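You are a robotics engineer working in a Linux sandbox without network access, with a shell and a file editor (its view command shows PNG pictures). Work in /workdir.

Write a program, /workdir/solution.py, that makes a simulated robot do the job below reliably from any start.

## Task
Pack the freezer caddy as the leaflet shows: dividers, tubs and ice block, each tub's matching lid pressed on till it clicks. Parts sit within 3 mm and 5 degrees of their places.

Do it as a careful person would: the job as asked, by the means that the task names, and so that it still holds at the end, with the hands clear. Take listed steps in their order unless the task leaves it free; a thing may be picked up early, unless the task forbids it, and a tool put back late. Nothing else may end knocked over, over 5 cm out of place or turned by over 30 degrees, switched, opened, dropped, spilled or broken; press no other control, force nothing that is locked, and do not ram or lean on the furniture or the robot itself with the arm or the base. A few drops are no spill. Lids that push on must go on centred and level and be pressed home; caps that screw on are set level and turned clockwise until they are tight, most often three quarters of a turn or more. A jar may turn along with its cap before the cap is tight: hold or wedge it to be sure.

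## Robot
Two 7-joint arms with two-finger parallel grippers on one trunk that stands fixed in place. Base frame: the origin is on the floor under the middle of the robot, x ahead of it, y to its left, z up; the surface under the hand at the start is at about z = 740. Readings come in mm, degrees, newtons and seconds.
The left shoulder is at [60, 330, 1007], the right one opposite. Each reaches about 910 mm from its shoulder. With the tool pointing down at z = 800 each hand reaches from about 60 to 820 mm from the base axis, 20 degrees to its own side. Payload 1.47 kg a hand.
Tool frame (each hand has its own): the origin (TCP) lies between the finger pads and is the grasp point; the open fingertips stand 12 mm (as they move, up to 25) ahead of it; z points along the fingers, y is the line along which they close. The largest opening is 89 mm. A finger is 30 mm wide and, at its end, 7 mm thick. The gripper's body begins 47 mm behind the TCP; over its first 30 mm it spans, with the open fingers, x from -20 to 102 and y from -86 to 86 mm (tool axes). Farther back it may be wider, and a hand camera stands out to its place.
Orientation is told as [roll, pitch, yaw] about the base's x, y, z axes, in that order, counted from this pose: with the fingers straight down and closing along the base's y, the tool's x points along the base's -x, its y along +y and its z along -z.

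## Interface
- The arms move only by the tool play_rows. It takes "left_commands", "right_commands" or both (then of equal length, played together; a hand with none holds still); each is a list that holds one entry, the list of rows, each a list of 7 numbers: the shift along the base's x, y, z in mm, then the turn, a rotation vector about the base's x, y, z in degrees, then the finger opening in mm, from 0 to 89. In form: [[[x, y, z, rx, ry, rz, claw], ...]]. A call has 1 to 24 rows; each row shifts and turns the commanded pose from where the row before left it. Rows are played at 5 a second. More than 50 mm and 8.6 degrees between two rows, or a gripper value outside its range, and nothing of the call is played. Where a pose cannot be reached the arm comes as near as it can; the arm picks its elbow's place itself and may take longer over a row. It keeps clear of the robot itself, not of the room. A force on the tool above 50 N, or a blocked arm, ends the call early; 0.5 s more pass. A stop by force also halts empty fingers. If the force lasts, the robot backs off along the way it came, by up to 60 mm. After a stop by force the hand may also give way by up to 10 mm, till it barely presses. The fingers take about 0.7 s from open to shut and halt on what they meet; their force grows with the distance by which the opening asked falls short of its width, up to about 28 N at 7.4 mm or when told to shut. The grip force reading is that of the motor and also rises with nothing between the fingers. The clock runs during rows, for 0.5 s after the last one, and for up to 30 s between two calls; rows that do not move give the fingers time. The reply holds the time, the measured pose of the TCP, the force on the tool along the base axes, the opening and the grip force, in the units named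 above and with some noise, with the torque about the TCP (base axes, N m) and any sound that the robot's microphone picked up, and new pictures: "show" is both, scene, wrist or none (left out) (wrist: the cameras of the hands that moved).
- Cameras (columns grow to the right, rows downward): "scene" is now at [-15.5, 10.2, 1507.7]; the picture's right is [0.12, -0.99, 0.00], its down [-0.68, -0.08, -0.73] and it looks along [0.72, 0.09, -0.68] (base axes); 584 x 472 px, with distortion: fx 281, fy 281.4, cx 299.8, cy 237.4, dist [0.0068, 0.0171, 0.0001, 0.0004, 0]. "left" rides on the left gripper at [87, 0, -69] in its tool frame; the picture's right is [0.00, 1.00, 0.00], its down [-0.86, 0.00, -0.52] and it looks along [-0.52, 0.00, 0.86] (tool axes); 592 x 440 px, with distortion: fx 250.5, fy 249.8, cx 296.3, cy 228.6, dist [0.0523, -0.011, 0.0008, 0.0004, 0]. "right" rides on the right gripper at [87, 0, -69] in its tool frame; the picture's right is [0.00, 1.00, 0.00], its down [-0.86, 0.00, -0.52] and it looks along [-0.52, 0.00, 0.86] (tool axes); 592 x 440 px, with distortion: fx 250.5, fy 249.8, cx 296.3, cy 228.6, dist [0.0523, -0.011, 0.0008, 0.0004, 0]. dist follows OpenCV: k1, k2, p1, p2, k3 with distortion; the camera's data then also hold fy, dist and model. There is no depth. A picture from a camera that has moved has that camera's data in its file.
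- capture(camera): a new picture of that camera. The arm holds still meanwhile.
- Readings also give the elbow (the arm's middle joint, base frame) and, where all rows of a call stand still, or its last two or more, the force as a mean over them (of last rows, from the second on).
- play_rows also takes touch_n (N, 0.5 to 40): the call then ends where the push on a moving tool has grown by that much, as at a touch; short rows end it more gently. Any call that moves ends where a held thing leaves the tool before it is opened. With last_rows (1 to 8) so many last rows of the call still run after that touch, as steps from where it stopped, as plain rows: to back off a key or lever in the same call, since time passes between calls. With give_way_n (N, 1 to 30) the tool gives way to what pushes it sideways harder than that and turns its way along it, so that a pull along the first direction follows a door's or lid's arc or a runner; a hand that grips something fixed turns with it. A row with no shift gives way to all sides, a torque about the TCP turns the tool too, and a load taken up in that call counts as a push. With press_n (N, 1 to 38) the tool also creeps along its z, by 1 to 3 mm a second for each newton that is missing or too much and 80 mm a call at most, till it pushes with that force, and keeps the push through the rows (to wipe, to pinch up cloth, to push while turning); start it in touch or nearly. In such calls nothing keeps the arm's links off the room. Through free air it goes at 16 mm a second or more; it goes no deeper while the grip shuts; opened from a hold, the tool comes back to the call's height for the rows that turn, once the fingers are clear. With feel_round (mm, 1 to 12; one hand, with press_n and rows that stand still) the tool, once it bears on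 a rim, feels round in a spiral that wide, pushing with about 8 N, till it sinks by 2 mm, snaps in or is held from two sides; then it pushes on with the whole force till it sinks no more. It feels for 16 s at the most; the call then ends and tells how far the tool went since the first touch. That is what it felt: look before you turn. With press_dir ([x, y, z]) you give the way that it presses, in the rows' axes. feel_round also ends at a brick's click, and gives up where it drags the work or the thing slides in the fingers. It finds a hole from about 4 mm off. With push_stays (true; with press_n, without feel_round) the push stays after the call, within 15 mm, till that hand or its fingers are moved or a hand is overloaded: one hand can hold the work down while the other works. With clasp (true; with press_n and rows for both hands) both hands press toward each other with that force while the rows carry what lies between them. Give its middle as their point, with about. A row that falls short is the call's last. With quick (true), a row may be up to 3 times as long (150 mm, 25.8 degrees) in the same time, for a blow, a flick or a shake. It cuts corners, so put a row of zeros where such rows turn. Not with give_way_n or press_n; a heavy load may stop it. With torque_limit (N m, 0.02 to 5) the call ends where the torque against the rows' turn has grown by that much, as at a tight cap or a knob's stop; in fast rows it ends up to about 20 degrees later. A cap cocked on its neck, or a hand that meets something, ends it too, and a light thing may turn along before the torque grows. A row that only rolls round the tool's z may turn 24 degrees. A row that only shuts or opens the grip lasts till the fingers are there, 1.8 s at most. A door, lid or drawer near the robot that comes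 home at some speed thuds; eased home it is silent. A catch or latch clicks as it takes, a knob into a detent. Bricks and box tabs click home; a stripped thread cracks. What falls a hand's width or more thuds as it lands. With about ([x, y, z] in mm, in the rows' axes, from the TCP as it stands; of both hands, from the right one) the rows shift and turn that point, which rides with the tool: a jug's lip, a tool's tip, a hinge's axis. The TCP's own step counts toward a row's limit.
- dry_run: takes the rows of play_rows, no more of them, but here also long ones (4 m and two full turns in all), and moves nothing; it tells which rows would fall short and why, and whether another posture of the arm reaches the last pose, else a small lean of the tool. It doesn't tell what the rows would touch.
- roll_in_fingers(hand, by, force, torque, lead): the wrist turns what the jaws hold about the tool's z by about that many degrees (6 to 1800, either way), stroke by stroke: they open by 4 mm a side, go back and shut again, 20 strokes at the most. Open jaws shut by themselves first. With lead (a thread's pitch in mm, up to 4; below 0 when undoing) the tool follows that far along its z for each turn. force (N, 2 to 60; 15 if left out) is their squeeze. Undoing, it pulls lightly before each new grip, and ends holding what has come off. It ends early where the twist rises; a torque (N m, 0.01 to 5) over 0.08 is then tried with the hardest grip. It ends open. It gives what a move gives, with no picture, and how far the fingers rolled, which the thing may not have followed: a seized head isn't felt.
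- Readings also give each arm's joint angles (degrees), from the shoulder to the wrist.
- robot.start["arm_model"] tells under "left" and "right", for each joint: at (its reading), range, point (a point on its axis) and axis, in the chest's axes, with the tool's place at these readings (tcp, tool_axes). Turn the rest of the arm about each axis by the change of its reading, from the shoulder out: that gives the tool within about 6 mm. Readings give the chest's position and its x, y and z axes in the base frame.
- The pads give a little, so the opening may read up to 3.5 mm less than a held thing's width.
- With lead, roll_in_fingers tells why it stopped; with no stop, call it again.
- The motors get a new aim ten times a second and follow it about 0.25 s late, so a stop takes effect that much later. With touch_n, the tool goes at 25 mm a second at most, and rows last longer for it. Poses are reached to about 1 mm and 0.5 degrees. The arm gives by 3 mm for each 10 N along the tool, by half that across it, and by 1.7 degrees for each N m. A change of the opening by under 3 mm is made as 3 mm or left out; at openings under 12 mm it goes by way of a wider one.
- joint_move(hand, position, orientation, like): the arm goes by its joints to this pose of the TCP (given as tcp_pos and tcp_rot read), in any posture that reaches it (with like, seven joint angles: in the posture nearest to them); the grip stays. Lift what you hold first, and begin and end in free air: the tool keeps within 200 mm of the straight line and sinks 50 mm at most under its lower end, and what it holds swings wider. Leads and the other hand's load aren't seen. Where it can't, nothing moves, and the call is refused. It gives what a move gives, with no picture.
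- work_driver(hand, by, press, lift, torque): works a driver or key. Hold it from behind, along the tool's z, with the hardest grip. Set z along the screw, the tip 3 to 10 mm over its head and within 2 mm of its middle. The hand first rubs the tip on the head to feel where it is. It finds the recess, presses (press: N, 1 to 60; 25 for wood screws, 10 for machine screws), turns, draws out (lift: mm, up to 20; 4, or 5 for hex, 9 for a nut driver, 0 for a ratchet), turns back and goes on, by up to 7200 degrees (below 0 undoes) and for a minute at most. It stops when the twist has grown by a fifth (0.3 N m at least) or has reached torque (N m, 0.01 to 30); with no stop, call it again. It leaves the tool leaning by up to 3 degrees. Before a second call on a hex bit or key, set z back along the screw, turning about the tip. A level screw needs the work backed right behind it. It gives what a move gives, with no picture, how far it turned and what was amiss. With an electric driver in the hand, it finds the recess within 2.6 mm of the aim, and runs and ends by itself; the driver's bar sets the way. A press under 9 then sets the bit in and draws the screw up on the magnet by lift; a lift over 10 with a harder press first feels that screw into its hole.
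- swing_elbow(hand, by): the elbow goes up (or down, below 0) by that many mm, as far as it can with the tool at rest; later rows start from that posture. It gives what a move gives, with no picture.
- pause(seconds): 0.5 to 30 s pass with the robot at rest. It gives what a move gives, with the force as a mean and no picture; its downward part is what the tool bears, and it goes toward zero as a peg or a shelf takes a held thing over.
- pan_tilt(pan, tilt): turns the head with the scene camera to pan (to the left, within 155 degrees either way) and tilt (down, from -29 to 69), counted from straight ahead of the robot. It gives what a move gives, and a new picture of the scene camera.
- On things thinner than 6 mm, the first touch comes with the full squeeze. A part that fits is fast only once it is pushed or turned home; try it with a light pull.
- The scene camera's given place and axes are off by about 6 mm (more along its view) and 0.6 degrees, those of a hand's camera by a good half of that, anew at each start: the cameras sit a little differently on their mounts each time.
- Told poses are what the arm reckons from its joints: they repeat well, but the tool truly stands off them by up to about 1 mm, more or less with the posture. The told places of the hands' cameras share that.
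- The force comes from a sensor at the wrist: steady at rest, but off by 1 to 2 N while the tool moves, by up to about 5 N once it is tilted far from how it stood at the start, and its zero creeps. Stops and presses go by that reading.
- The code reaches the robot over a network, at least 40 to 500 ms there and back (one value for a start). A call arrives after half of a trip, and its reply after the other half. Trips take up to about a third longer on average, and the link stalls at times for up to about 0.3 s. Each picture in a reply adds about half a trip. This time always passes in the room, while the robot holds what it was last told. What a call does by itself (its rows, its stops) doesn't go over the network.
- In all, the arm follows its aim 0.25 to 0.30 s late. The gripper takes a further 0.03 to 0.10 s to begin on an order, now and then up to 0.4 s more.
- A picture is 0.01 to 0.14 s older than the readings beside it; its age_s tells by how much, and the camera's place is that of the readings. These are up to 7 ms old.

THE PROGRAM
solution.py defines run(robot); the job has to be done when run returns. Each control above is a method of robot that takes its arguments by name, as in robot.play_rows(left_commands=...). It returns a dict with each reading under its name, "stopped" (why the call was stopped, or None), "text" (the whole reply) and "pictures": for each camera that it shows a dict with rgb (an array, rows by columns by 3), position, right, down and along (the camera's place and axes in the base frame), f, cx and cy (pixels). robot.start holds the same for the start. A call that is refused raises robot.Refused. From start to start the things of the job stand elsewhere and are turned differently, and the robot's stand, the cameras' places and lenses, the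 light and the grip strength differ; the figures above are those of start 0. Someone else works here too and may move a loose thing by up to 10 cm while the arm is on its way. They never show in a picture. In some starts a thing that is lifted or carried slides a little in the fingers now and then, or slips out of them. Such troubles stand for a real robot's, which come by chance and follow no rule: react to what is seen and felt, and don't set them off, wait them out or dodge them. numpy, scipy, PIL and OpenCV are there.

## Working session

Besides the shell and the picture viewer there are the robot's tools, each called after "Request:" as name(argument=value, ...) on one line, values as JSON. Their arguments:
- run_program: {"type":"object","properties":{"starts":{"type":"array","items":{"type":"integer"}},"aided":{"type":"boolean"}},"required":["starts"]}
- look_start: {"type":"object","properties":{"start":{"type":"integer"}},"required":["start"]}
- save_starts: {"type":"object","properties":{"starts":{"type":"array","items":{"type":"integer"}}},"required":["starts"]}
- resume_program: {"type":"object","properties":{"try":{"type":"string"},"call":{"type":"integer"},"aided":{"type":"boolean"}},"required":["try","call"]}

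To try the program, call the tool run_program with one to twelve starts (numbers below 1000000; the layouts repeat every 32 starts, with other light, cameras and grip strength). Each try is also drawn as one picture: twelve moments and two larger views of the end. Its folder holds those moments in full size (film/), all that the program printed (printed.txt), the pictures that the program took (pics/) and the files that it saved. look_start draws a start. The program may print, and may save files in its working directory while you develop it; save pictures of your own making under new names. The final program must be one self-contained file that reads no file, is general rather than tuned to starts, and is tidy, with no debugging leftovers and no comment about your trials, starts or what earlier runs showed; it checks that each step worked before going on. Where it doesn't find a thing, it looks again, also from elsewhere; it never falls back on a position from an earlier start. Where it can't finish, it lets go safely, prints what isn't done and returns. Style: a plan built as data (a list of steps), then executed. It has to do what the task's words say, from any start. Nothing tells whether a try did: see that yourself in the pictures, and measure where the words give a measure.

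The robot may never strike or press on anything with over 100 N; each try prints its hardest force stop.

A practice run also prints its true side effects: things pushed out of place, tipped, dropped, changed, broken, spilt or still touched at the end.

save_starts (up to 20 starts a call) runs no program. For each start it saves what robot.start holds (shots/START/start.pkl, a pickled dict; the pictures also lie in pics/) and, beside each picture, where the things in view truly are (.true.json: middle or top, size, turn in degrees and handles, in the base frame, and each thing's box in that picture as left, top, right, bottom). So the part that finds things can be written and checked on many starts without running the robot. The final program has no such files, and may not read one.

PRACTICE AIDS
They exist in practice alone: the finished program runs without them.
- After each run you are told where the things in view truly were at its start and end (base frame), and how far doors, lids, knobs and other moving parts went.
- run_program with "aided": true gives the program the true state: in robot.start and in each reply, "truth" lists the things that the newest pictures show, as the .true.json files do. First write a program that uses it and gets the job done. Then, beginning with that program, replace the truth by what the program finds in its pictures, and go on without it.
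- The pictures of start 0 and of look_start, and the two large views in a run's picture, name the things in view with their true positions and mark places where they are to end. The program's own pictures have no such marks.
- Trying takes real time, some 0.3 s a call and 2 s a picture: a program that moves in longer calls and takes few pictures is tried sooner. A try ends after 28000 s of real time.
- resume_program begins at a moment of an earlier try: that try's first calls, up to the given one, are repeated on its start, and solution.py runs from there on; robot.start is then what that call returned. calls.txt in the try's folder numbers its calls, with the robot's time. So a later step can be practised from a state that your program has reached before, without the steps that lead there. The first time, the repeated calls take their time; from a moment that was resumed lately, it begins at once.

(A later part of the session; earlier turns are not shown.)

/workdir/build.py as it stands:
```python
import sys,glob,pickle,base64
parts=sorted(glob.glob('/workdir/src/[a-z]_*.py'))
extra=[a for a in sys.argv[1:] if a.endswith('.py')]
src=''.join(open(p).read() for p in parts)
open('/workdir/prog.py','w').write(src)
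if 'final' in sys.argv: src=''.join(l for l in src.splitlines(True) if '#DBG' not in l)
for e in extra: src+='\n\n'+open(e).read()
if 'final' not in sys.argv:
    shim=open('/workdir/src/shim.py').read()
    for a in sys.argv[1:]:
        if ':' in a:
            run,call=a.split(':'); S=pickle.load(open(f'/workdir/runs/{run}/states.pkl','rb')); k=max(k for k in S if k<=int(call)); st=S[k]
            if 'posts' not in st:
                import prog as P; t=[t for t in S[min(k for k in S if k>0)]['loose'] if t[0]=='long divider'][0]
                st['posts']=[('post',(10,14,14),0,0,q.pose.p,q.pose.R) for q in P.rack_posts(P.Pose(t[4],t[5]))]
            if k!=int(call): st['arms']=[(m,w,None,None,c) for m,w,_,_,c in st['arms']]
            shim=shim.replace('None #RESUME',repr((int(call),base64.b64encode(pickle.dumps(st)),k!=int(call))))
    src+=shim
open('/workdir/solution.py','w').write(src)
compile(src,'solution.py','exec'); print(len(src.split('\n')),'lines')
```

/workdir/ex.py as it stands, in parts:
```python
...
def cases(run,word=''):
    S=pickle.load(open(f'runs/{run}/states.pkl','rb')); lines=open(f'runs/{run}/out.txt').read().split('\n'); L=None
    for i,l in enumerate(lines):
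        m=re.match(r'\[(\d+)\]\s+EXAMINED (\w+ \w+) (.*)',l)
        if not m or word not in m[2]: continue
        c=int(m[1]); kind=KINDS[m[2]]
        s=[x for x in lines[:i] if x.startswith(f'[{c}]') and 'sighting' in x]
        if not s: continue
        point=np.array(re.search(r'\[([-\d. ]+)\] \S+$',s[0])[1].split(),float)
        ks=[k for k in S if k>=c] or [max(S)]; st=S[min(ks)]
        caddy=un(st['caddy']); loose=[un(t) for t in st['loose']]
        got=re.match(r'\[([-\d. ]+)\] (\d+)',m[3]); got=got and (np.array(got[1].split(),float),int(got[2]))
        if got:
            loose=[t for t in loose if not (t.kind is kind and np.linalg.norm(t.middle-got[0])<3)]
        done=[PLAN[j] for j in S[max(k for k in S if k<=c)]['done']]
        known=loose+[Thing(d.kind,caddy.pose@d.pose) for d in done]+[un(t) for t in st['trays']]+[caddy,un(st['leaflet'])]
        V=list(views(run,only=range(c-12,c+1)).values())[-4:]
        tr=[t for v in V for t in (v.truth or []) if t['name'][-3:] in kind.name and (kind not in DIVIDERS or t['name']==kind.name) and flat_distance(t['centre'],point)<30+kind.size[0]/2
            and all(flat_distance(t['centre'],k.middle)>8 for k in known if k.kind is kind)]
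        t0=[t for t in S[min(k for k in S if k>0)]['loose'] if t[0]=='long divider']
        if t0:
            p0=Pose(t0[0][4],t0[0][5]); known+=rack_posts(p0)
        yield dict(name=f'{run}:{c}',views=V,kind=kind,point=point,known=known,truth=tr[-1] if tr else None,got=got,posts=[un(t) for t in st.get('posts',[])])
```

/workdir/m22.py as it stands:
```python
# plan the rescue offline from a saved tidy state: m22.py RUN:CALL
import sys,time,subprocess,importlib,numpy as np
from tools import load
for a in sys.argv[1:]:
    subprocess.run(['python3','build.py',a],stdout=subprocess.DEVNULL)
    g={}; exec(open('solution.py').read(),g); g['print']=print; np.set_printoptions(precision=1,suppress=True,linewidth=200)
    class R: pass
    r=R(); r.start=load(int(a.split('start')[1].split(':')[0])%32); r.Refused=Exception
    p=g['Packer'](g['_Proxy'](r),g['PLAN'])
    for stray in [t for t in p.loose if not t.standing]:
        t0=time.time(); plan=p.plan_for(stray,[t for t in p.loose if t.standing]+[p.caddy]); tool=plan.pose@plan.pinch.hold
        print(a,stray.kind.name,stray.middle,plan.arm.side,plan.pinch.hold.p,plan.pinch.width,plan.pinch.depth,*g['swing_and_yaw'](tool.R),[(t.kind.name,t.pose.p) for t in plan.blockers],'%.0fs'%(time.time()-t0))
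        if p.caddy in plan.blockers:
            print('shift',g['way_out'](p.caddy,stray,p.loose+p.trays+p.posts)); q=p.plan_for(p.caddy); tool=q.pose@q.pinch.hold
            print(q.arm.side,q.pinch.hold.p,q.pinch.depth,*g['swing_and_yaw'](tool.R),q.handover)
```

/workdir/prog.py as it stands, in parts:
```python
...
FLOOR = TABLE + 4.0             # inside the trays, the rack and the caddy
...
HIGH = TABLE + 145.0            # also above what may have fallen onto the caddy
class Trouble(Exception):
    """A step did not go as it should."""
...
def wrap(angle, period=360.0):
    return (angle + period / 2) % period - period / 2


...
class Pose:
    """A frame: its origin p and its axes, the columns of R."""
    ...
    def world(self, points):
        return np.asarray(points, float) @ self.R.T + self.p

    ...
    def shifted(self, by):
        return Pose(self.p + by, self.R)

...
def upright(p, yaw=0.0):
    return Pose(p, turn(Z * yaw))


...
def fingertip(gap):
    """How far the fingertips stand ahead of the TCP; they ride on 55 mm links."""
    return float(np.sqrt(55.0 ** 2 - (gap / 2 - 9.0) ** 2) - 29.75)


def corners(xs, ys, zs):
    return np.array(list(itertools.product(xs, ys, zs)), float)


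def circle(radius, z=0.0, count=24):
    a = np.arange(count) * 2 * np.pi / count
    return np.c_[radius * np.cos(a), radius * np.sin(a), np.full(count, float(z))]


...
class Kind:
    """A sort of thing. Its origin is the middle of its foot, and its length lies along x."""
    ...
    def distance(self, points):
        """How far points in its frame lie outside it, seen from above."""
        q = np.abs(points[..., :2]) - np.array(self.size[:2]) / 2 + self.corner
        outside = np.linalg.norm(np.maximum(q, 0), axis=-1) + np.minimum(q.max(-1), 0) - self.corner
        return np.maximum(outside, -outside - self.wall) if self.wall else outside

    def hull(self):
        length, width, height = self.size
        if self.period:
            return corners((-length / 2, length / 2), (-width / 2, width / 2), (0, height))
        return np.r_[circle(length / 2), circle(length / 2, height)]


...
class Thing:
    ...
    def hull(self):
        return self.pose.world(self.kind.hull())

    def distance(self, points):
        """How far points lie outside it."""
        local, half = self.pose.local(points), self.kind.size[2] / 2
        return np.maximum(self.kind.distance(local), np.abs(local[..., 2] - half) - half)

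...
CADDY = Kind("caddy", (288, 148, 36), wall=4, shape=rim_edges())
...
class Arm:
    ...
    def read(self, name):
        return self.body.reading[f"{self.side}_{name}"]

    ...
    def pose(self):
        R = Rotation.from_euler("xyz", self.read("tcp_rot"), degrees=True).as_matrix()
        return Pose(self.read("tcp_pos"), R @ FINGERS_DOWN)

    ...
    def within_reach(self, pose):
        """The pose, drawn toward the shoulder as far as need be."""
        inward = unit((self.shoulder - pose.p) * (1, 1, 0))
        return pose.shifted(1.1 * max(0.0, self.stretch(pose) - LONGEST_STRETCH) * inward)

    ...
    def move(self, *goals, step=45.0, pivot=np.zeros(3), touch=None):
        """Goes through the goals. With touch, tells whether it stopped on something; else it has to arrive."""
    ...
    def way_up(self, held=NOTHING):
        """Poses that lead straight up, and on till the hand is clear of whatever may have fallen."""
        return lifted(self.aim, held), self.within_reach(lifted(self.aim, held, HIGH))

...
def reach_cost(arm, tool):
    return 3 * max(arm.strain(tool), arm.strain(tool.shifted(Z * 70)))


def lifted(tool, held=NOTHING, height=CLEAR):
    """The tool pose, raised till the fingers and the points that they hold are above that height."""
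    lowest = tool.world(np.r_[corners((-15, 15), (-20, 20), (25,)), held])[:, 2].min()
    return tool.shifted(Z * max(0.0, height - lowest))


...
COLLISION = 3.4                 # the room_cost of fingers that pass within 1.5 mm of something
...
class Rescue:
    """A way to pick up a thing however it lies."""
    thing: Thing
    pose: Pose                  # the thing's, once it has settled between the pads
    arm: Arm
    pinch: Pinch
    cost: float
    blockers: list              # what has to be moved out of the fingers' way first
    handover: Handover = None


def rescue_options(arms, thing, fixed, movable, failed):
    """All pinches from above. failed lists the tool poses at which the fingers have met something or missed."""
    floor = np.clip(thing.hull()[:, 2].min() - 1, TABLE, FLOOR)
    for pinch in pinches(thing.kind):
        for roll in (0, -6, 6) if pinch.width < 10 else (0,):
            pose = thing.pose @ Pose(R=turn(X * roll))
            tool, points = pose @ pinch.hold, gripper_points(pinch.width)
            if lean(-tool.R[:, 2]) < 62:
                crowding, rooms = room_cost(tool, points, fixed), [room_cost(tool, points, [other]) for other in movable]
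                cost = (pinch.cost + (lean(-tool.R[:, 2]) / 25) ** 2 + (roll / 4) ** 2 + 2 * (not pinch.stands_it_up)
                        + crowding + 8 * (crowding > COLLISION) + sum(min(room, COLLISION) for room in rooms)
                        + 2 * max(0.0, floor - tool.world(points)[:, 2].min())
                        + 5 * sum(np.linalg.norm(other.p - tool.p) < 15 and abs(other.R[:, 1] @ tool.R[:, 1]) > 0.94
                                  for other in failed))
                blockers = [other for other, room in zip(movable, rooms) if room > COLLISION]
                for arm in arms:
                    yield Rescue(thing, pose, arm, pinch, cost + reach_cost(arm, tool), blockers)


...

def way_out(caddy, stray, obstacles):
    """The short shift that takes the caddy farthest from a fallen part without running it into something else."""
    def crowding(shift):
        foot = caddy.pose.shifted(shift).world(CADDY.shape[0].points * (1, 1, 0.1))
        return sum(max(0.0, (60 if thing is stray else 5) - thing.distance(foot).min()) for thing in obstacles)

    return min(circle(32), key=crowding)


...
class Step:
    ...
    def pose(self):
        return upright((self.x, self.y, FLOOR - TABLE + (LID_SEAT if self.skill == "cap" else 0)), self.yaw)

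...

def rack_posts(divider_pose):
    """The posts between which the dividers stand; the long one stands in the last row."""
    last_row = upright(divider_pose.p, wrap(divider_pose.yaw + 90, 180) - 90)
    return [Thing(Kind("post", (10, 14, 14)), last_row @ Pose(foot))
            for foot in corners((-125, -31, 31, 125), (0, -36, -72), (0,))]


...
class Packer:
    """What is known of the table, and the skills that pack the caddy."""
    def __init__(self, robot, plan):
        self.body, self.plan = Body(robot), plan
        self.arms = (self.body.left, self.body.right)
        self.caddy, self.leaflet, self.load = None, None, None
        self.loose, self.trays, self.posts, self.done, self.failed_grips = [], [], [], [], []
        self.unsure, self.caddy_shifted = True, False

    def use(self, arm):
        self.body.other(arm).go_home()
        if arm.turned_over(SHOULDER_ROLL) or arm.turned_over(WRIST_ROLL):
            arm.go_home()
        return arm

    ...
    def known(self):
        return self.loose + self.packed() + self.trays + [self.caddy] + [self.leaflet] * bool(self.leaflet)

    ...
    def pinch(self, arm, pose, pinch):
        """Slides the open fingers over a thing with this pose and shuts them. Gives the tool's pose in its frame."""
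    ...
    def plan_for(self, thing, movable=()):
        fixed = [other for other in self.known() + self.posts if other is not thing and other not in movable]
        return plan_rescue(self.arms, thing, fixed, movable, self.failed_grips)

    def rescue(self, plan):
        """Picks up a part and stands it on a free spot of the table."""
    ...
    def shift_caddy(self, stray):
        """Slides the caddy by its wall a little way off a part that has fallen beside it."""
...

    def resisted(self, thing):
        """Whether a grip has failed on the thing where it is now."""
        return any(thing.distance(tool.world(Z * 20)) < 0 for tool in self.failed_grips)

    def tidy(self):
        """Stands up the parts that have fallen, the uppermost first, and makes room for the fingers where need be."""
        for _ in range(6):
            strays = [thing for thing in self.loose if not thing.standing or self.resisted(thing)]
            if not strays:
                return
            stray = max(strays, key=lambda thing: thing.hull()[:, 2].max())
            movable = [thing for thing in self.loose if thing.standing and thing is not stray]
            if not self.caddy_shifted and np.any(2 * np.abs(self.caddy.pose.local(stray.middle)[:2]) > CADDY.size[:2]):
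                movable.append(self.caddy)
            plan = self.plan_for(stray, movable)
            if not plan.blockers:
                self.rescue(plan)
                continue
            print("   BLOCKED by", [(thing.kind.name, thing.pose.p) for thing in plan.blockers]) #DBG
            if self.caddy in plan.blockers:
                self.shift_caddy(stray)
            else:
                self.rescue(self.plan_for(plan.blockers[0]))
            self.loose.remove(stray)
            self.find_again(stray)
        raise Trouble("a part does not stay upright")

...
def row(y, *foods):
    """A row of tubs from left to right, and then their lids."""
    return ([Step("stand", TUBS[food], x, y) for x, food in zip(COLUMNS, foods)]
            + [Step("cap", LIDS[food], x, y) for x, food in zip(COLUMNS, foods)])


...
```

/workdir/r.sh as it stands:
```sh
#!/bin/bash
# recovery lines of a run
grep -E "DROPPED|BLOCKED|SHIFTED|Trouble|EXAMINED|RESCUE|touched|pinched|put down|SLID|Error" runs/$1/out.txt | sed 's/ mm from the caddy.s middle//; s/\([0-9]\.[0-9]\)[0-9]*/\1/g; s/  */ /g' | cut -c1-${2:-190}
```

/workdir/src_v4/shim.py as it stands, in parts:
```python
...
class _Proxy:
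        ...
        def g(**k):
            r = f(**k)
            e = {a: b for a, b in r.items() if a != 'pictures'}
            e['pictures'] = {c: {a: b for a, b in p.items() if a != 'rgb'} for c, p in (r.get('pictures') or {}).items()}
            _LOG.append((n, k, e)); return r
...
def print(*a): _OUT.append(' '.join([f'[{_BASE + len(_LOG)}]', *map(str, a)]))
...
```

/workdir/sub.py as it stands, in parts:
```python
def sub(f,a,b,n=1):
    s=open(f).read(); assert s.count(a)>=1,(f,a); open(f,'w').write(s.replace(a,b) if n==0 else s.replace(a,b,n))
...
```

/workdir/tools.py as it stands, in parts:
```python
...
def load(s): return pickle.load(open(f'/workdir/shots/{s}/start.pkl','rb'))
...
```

View /workdir/view/a.png

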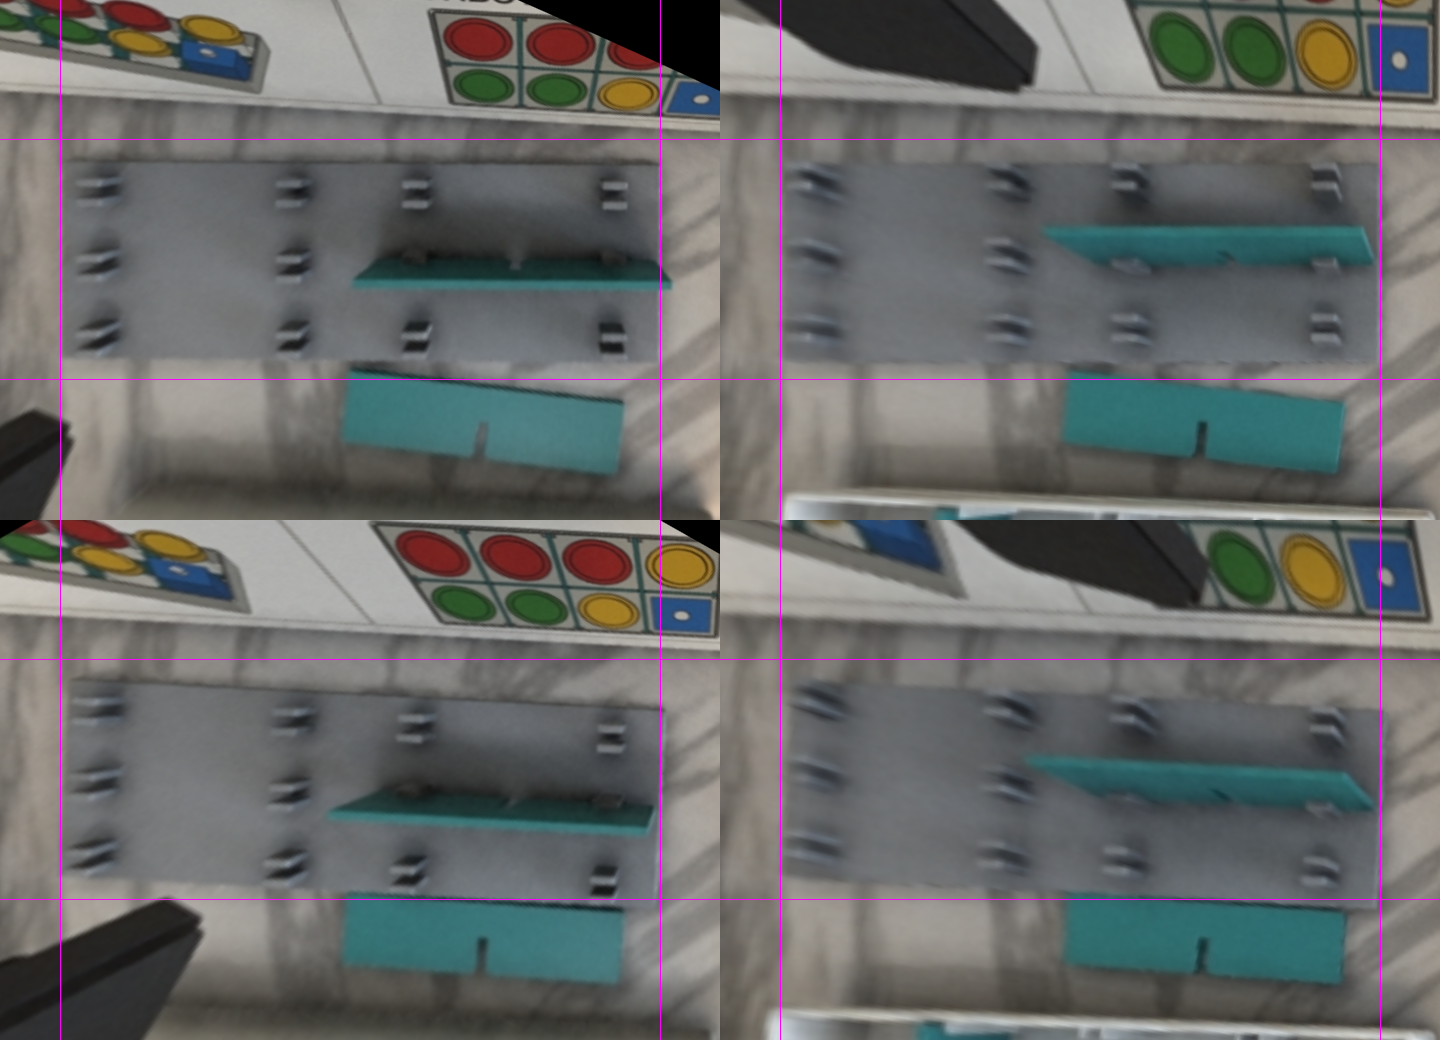

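```bash
cd /workdir && python3 - <<'E'
from sub import *
sub(F,'''def rack_posts(divider_pose):
    """The posts between which the dividers stand; the long one stands in the last row."""
    last_row = upright(divider_pose.p, wrap(divider_pose.yaw + 90, 180) - 90)
    return [Thing(Kind("post", (10, 14, 14)), last_row @ Pose(foot))
            for foot in corners((-125, -31, 31, 125), (0, -36, -72), (0,))]
''','''def rack_under(divider_pose):
    """The rack's plate and the posts between which the dividers stand; the long one stands in the last row."""
    last_row = upright(divider_pose.p, wrap(divider_pose.yaw + 90, 180) - 90)
    posts = [Thing(Kind("post", (10, 14, 14)), last_row @ Pose(foot))
             for foot in corners((-125, -31, 31, 125), (0, -36, -72), (0,))]
    return posts + [Thing(Kind("plate", (298, 99, 4)), last_row @ Pose((0, -36, -4)))]
''')
s=open(F).read().replace('rack_posts','rack_under').replace('self.posts','self.rack'); open(F,'w').write(s)
sub(N,'''def way_out(caddy, stray, obstacles):
    """The short shift that takes the caddy farthest from a fallen part without running it into something else."""
    def crowding(shift):
        foot = caddy.pose.shifted(shift).world(CADDY.shape[0].points * (1, 1, 0.1))
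        return sum(max(0.0, (60 if thing is stray else 5) - thing.distance(foot).min()) for thing in obstacles)

    return min(circle(32), key=crowding)
''','''def way_out(points, shifts, margins):
    """Of the shifts, the one that best keeps the points clear of each thing by the margin given for it."""
    def crowding(shift):
        return sum(max(0.0, margin - thing.distance(points + shift).min()) ** 2 / margin for thing, margin in margins.items())

    return min(shifts, key=lambda shift: crowding(shift) + np.linalg.norm(shift) / 10)
''')
sub(N,'''    blockers: list              # what has to be moved out of the fingers' way first
''','''    blockers: list              # what has to be moved out of the fingers' way first
    cramped: bool               # whether something that cannot be moved is in their way
''')
sub(N,"cost + reach_cost(arm, tool), blockers)","cost + reach_cost(arm, tool), blockers, crowding > COLLISION)")
sub(F,'''        shift = way_out(self.caddy, stray, self.loose + self.trays + self.rack)
''','''        foot = self.caddy.pose.world(CADDY.shape[0].points * (1, 1, 0.1))
        shift = way_out(foot, circle(32), {**dict.fromkeys(self.loose + self.trays + self.rack, 5), stray: 60})
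''')
sub(F,'''    def resisted(self, thing):''','''    def draw_out(self, plan):
        """Slides a divider that lies flat on the table under the fingertips, if that makes room. Tells whether it does."""
        thing, arm = plan.thing, plan.arm
        if thing.kind not in DIVIDERS or thing.hull()[:, 2].max() > FLOOR + 4:
            return False
        edges = thing.pose.world(corners(np.linspace(-0.5, 0.5, 21), (0,), (0, 1)) * thing.kind.size)
        shift = way_out(edges, np.concatenate([circle(radius) for radius in (0, 7, 14, 21)]),
                        {other: 20 for other in self.known() + self.rack if other is not thing})
        if not shift.any():
            return False
        tool = Pose(thing.middle, plan.pose.R @ plan.pinch.hold.R) @ Pose(-Z * fingertip(0))
        self.use(arm).claw = 0
        arm.move(*arm.way_up(), arm.within_reach(lifted(tool, height=HIGH)), lifted(tool))
        arm.move(tool.shifted(-Z * 4), step=4, touch=4)
        arm.move(arm.aim.shifted(-Z * 2), arm.aim.shifted(shift - Z * 2), step=2, touch=15)
        print("   DRAWN", shift, arm.pose.p - tool.p, arm.force) #DBG
        return True

    def resisted(self, thing):''')
sub(F,'''            if not plan.blockers:
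                self.rescue(plan)
                continue
            print("   BLOCKED by", [(thing.kind.name, thing.pose.p) for thing in plan.blockers]) #DBG
            if self.caddy in plan.blockers:
                self.shift_caddy(stray)
            else:
                self.rescue(self.plan_for(plan.blockers[0]))
''','''            if plan.blockers: print("   BLOCKED by", [(thing.kind.name, thing.pose.p) for thing in plan.blockers]) #DBG
            if self.caddy in plan.blockers:
                self.shift_caddy(stray)
            elif plan.blockers:
                self.rescue(self.plan_for(plan.blockers[0]))
            elif not ((plan.cramped or self.failed_grips) and self.draw_out(plan)):
                self.rescue(plan)
                continue
''')
for f in ('src/shim.py','m22.py','ex.py','build.py'):
    s=open(f).read().replace('p.posts','p.rack').replace('rack_posts','rack_under'); open(f,'w').write(s)
sub('build.py',"if 'posts' not in st:","if 1:")
sub('build.py',"[('post',(10,14,14),0,0,q.pose.p,q.pose.R)","[(q.kind.name,q.kind.size,0,0,q.pose.p,q.pose.R)")
sub('m22.py',"print('shift',g['way_out'](p.caddy,stray,p.loose+p.trays+p.rack)); ","")
sub('m22.py',"for t in plan.blockers],","for t in plan.blockers],plan.cramped,")
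sub('r.sh','SHIFTED|','SHIFTED|DRAWN|')
E
grep -n "posts" ex.py m2[1-4].py | cut -c1-150; python3 build.py >/dev/null; python3 m22.py 026_start127:157 026_start127:200 022_start43:$(python3 -c "
import pickle; S=pickle.load(open('runs/022_start43/states.pkl','rb')); print([k for k in S if any(abs(t[5][2,2])<.9 for t in S[k]['loose'])][0])") 2>&1 | grep -v "rescue costs" | cut -c1-220
```

```text
ex.py:28:        yield dict(name=f'{run}:{c}',views=V,kind=kind,point=point,known=known,truth=tr[-1] if tr else None,got=got,posts=[un(t) for t in st.
026_start127:157 short divider [ 630.3 -107.5  743.6] right [ 58.5 -23.3  18. ] 36 1.2 [0.3 0.1 0. ] 86.35696322058362 [('caddy', array([516.4, -83. , 740. ]))] False 5s
left [-35.  -72.   44.8] 10 [0. 0. 0.] 90.80740659866498 None
026_start127:200 short divider [ 632.3 -107.4  743.6] right [-46.   26.3  18. ] 36 1.2 [ -0.9 -15.    0. ] 89.14555160202102 [] False 6s
022_start43:121 short divider [695.3 116.8 745.5] left [ 19.5 -23.3  18. ] 36 1.2 [-9.5 -0.   0. ] 91.31248753796899 [('caddy', array([527. , 111.7, 740. ]))] False 5s
left [35.  72.  44.8] 10 [-0.  0.  0.] 175.42505351507376 None
```

```bash
cd /workdir && cat > exp12.py <<'E'
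_do9 = Packer.do
_n9 = []
def _do92(self, step):
    _n9.append(step)
    if len(_n9) > 1: raise Trouble("enough")
    return _do9(self, step)
Packer.do = _do92
E
python3 build.py exp12.py 026_start127:200
```

```text
1888 lines
```

Request:
resume_program(try="026_start127", call=200, aided=true)

```text
start 127: the program ran to its end; ended at 828 s after 118 calls; force stops 0; side effects: none; picture: runs/027_start127/film.png
truly, at the start (base frame, mm): freezer caddy middle [517.0, -81.0, 758.0], turned -89.0 degrees; long divider middle [745.0, -40.0, 762.0], turned -87.0 degrees; short divider middle [669.0, 34.0, 762.0], turned -87.0 degrees; short divider middle [677.0, -121.0, 762.0], turned -87.0 degrees; short divider middle [713.0, -120.0, 762.0], turned -87.0 degrees; frozen tomato tub middle [606.0, 278.0, 772.0], turned -84.0 degrees; frozen tomato tub middle [534.0, 357.0, 772.0], turned 28.0 degrees; frozen tomato tub middle [703.0, 394.0, 772.0], turned 15.0 degrees; frozen broth tub middle [505.0, 272.0, 772.0], turned -169.0 degrees; frozen spinach tub middle [615.0, 188.0, 772.0], turned -84.0 degrees; frozen spinach tub middle [682.0, 309.0, 772.0], turned 49.0 degrees; frozen broth tub middle [706.0, 208.0, 772.0], turned -95.0 degrees; ice block middle [522.0, 179.0, 776.0], turned -84.0 degrees; tub lid middle [532.0, -504.0, 750.0], turned 55.0 degrees; tub lid middle [581.0, -308.0, 750.0], turned -85.0 degrees; tub lid middle [702.0, -447.0, 750.0], turned -173.0 degrees
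truly, at the end (base frame, mm): freezer caddy middle [486.0, -81.0, 758.0], turned -89.0 degrees; long divider middle [485.0, -81.0, 762.0], turned -89.0 degrees; short divider middle [484.0, -11.0, 762.0], turned -179.0 degrees; short divider middle [485.0, -81.0, 762.0], turned -179.0 degrees; short divider middle [703.0, -120.0, 762.0], turned -90.0 degrees; frozen tomato tub middle [606.0, 278.0, 772.0], turned -84.0 degrees; frozen tomato tub middle [534.0, 357.0, 772.0], turned 28.0 degrees; frozen tomato tub middle [703.0, 394.0, 772.0], turned 15.0 degrees; frozen broth tub middle [505.0, 272.0, 772.0], turned -169.0 degrees; frozen spinach tub middle [615.0, 188.0, 772.0], turned -84.0 degrees; frozen spinach tub middle [682.0, 309.0, 772.0], turned 49.0 degrees; frozen broth tub middle [706.0, 208.0, 772.0], turned -95.0 degrees; ice block middle [522.0, 179.0, 776.0], turned -84.0 degrees; tub lid middle [532.0, -504.0, 750.0], turned 55.0 degrees; tub lid middle [581.0, -308.0, 750.0], turned -85.0 degrees; tub lid middle [702.0, -447.0, 750.0], turned -173.0 degrees
1 troubles; [317] Stopped: enough
```

```bash
cd /workdir && wc -l src/*.py && ./r.sh 027_start127 2>&1 | cut -c1-200 | head -40; ls runs | tail -5
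```

```text
  134 src/a_geometry.py
  289 src/b_vision.py
  150 src/c_things.py
  152 src/c_ways.py
  246 src/d_arm.py
  113 src/e_grips.py
  151 src/e_pinches.py
  538 src/f_packer.py
   40 src/g_plan.py
   65 src/shim.py
 1878 total
[200] RESCUE short divider right [-46.0 26.2 18. ] 36 1.2 [ -0.8 -15.0 0. ] 89.1 [19.5 0. 41.8] 10 1.5
[203] touched [ -0.4 -0.8 -14.8] [-0.7 0. 1.1]
[203] Trouble with the short divider at 0, 0: the fingers met something on their way
[231] EXAMINED short divider [ 632.4 -107.4 743.3] 89 False [([633.0, -107.0, 742.0], 90)]
[234] DRAWN [-6.7 -1.8 0. ] [-5.3 -2.1 4.8] [0.8 0.2 2.1]
[244] EXAMINED short divider [ 623.0 -109.1 743.0] 90 False [([624.0, -109.0, 742.0], 90)]
[244] BLOCKED by [('caddy', array([516.4, -83.0, 740. ]))]
[246] RESCUE caddy left [-35. -72. 44.8] 4 10 [0. 0. 0.] 90.7
[250] pinched left 4 4.1 [ 0. 0.1 -0.2] [-0.5 0.1 1.7 ]
[251] SHIFTED caddy [-32. 0. 0.] [-31.8 -0.9 -0.1] [-0.2 -0.5 0.8]
[264] EXAMINED short divider [ 623.1 -108.8 743.2] 89 False [([624.0, -109.0, 742.0], 90)]
[264] RESCUE short divider right [-19.5 23.3 18. ] 36 1.2 [-0.8 -0.1 0. ] 89.6 [39. 0. 41.8] 10 1.6
[268] pinched right 36 36.0 [-1.1 -1. 2.7] [-0.4 -0.8 -0.4]
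[275] pinched left 4 4.1 [ 0. 0.5 -0.3] [ 0.5 -0.5 1.8]
[281] put down [360. 120. 740.] [-0.2 0.0 0.8] [ 0.2 -0.2 0.3]
[292] EXAMINED short divider [360.0 119.4 758. ] 0 True [([360.0, 121.0, 758.0], 0)]
026_start128
026_start129
026_start130
026_start131
027_start127
```

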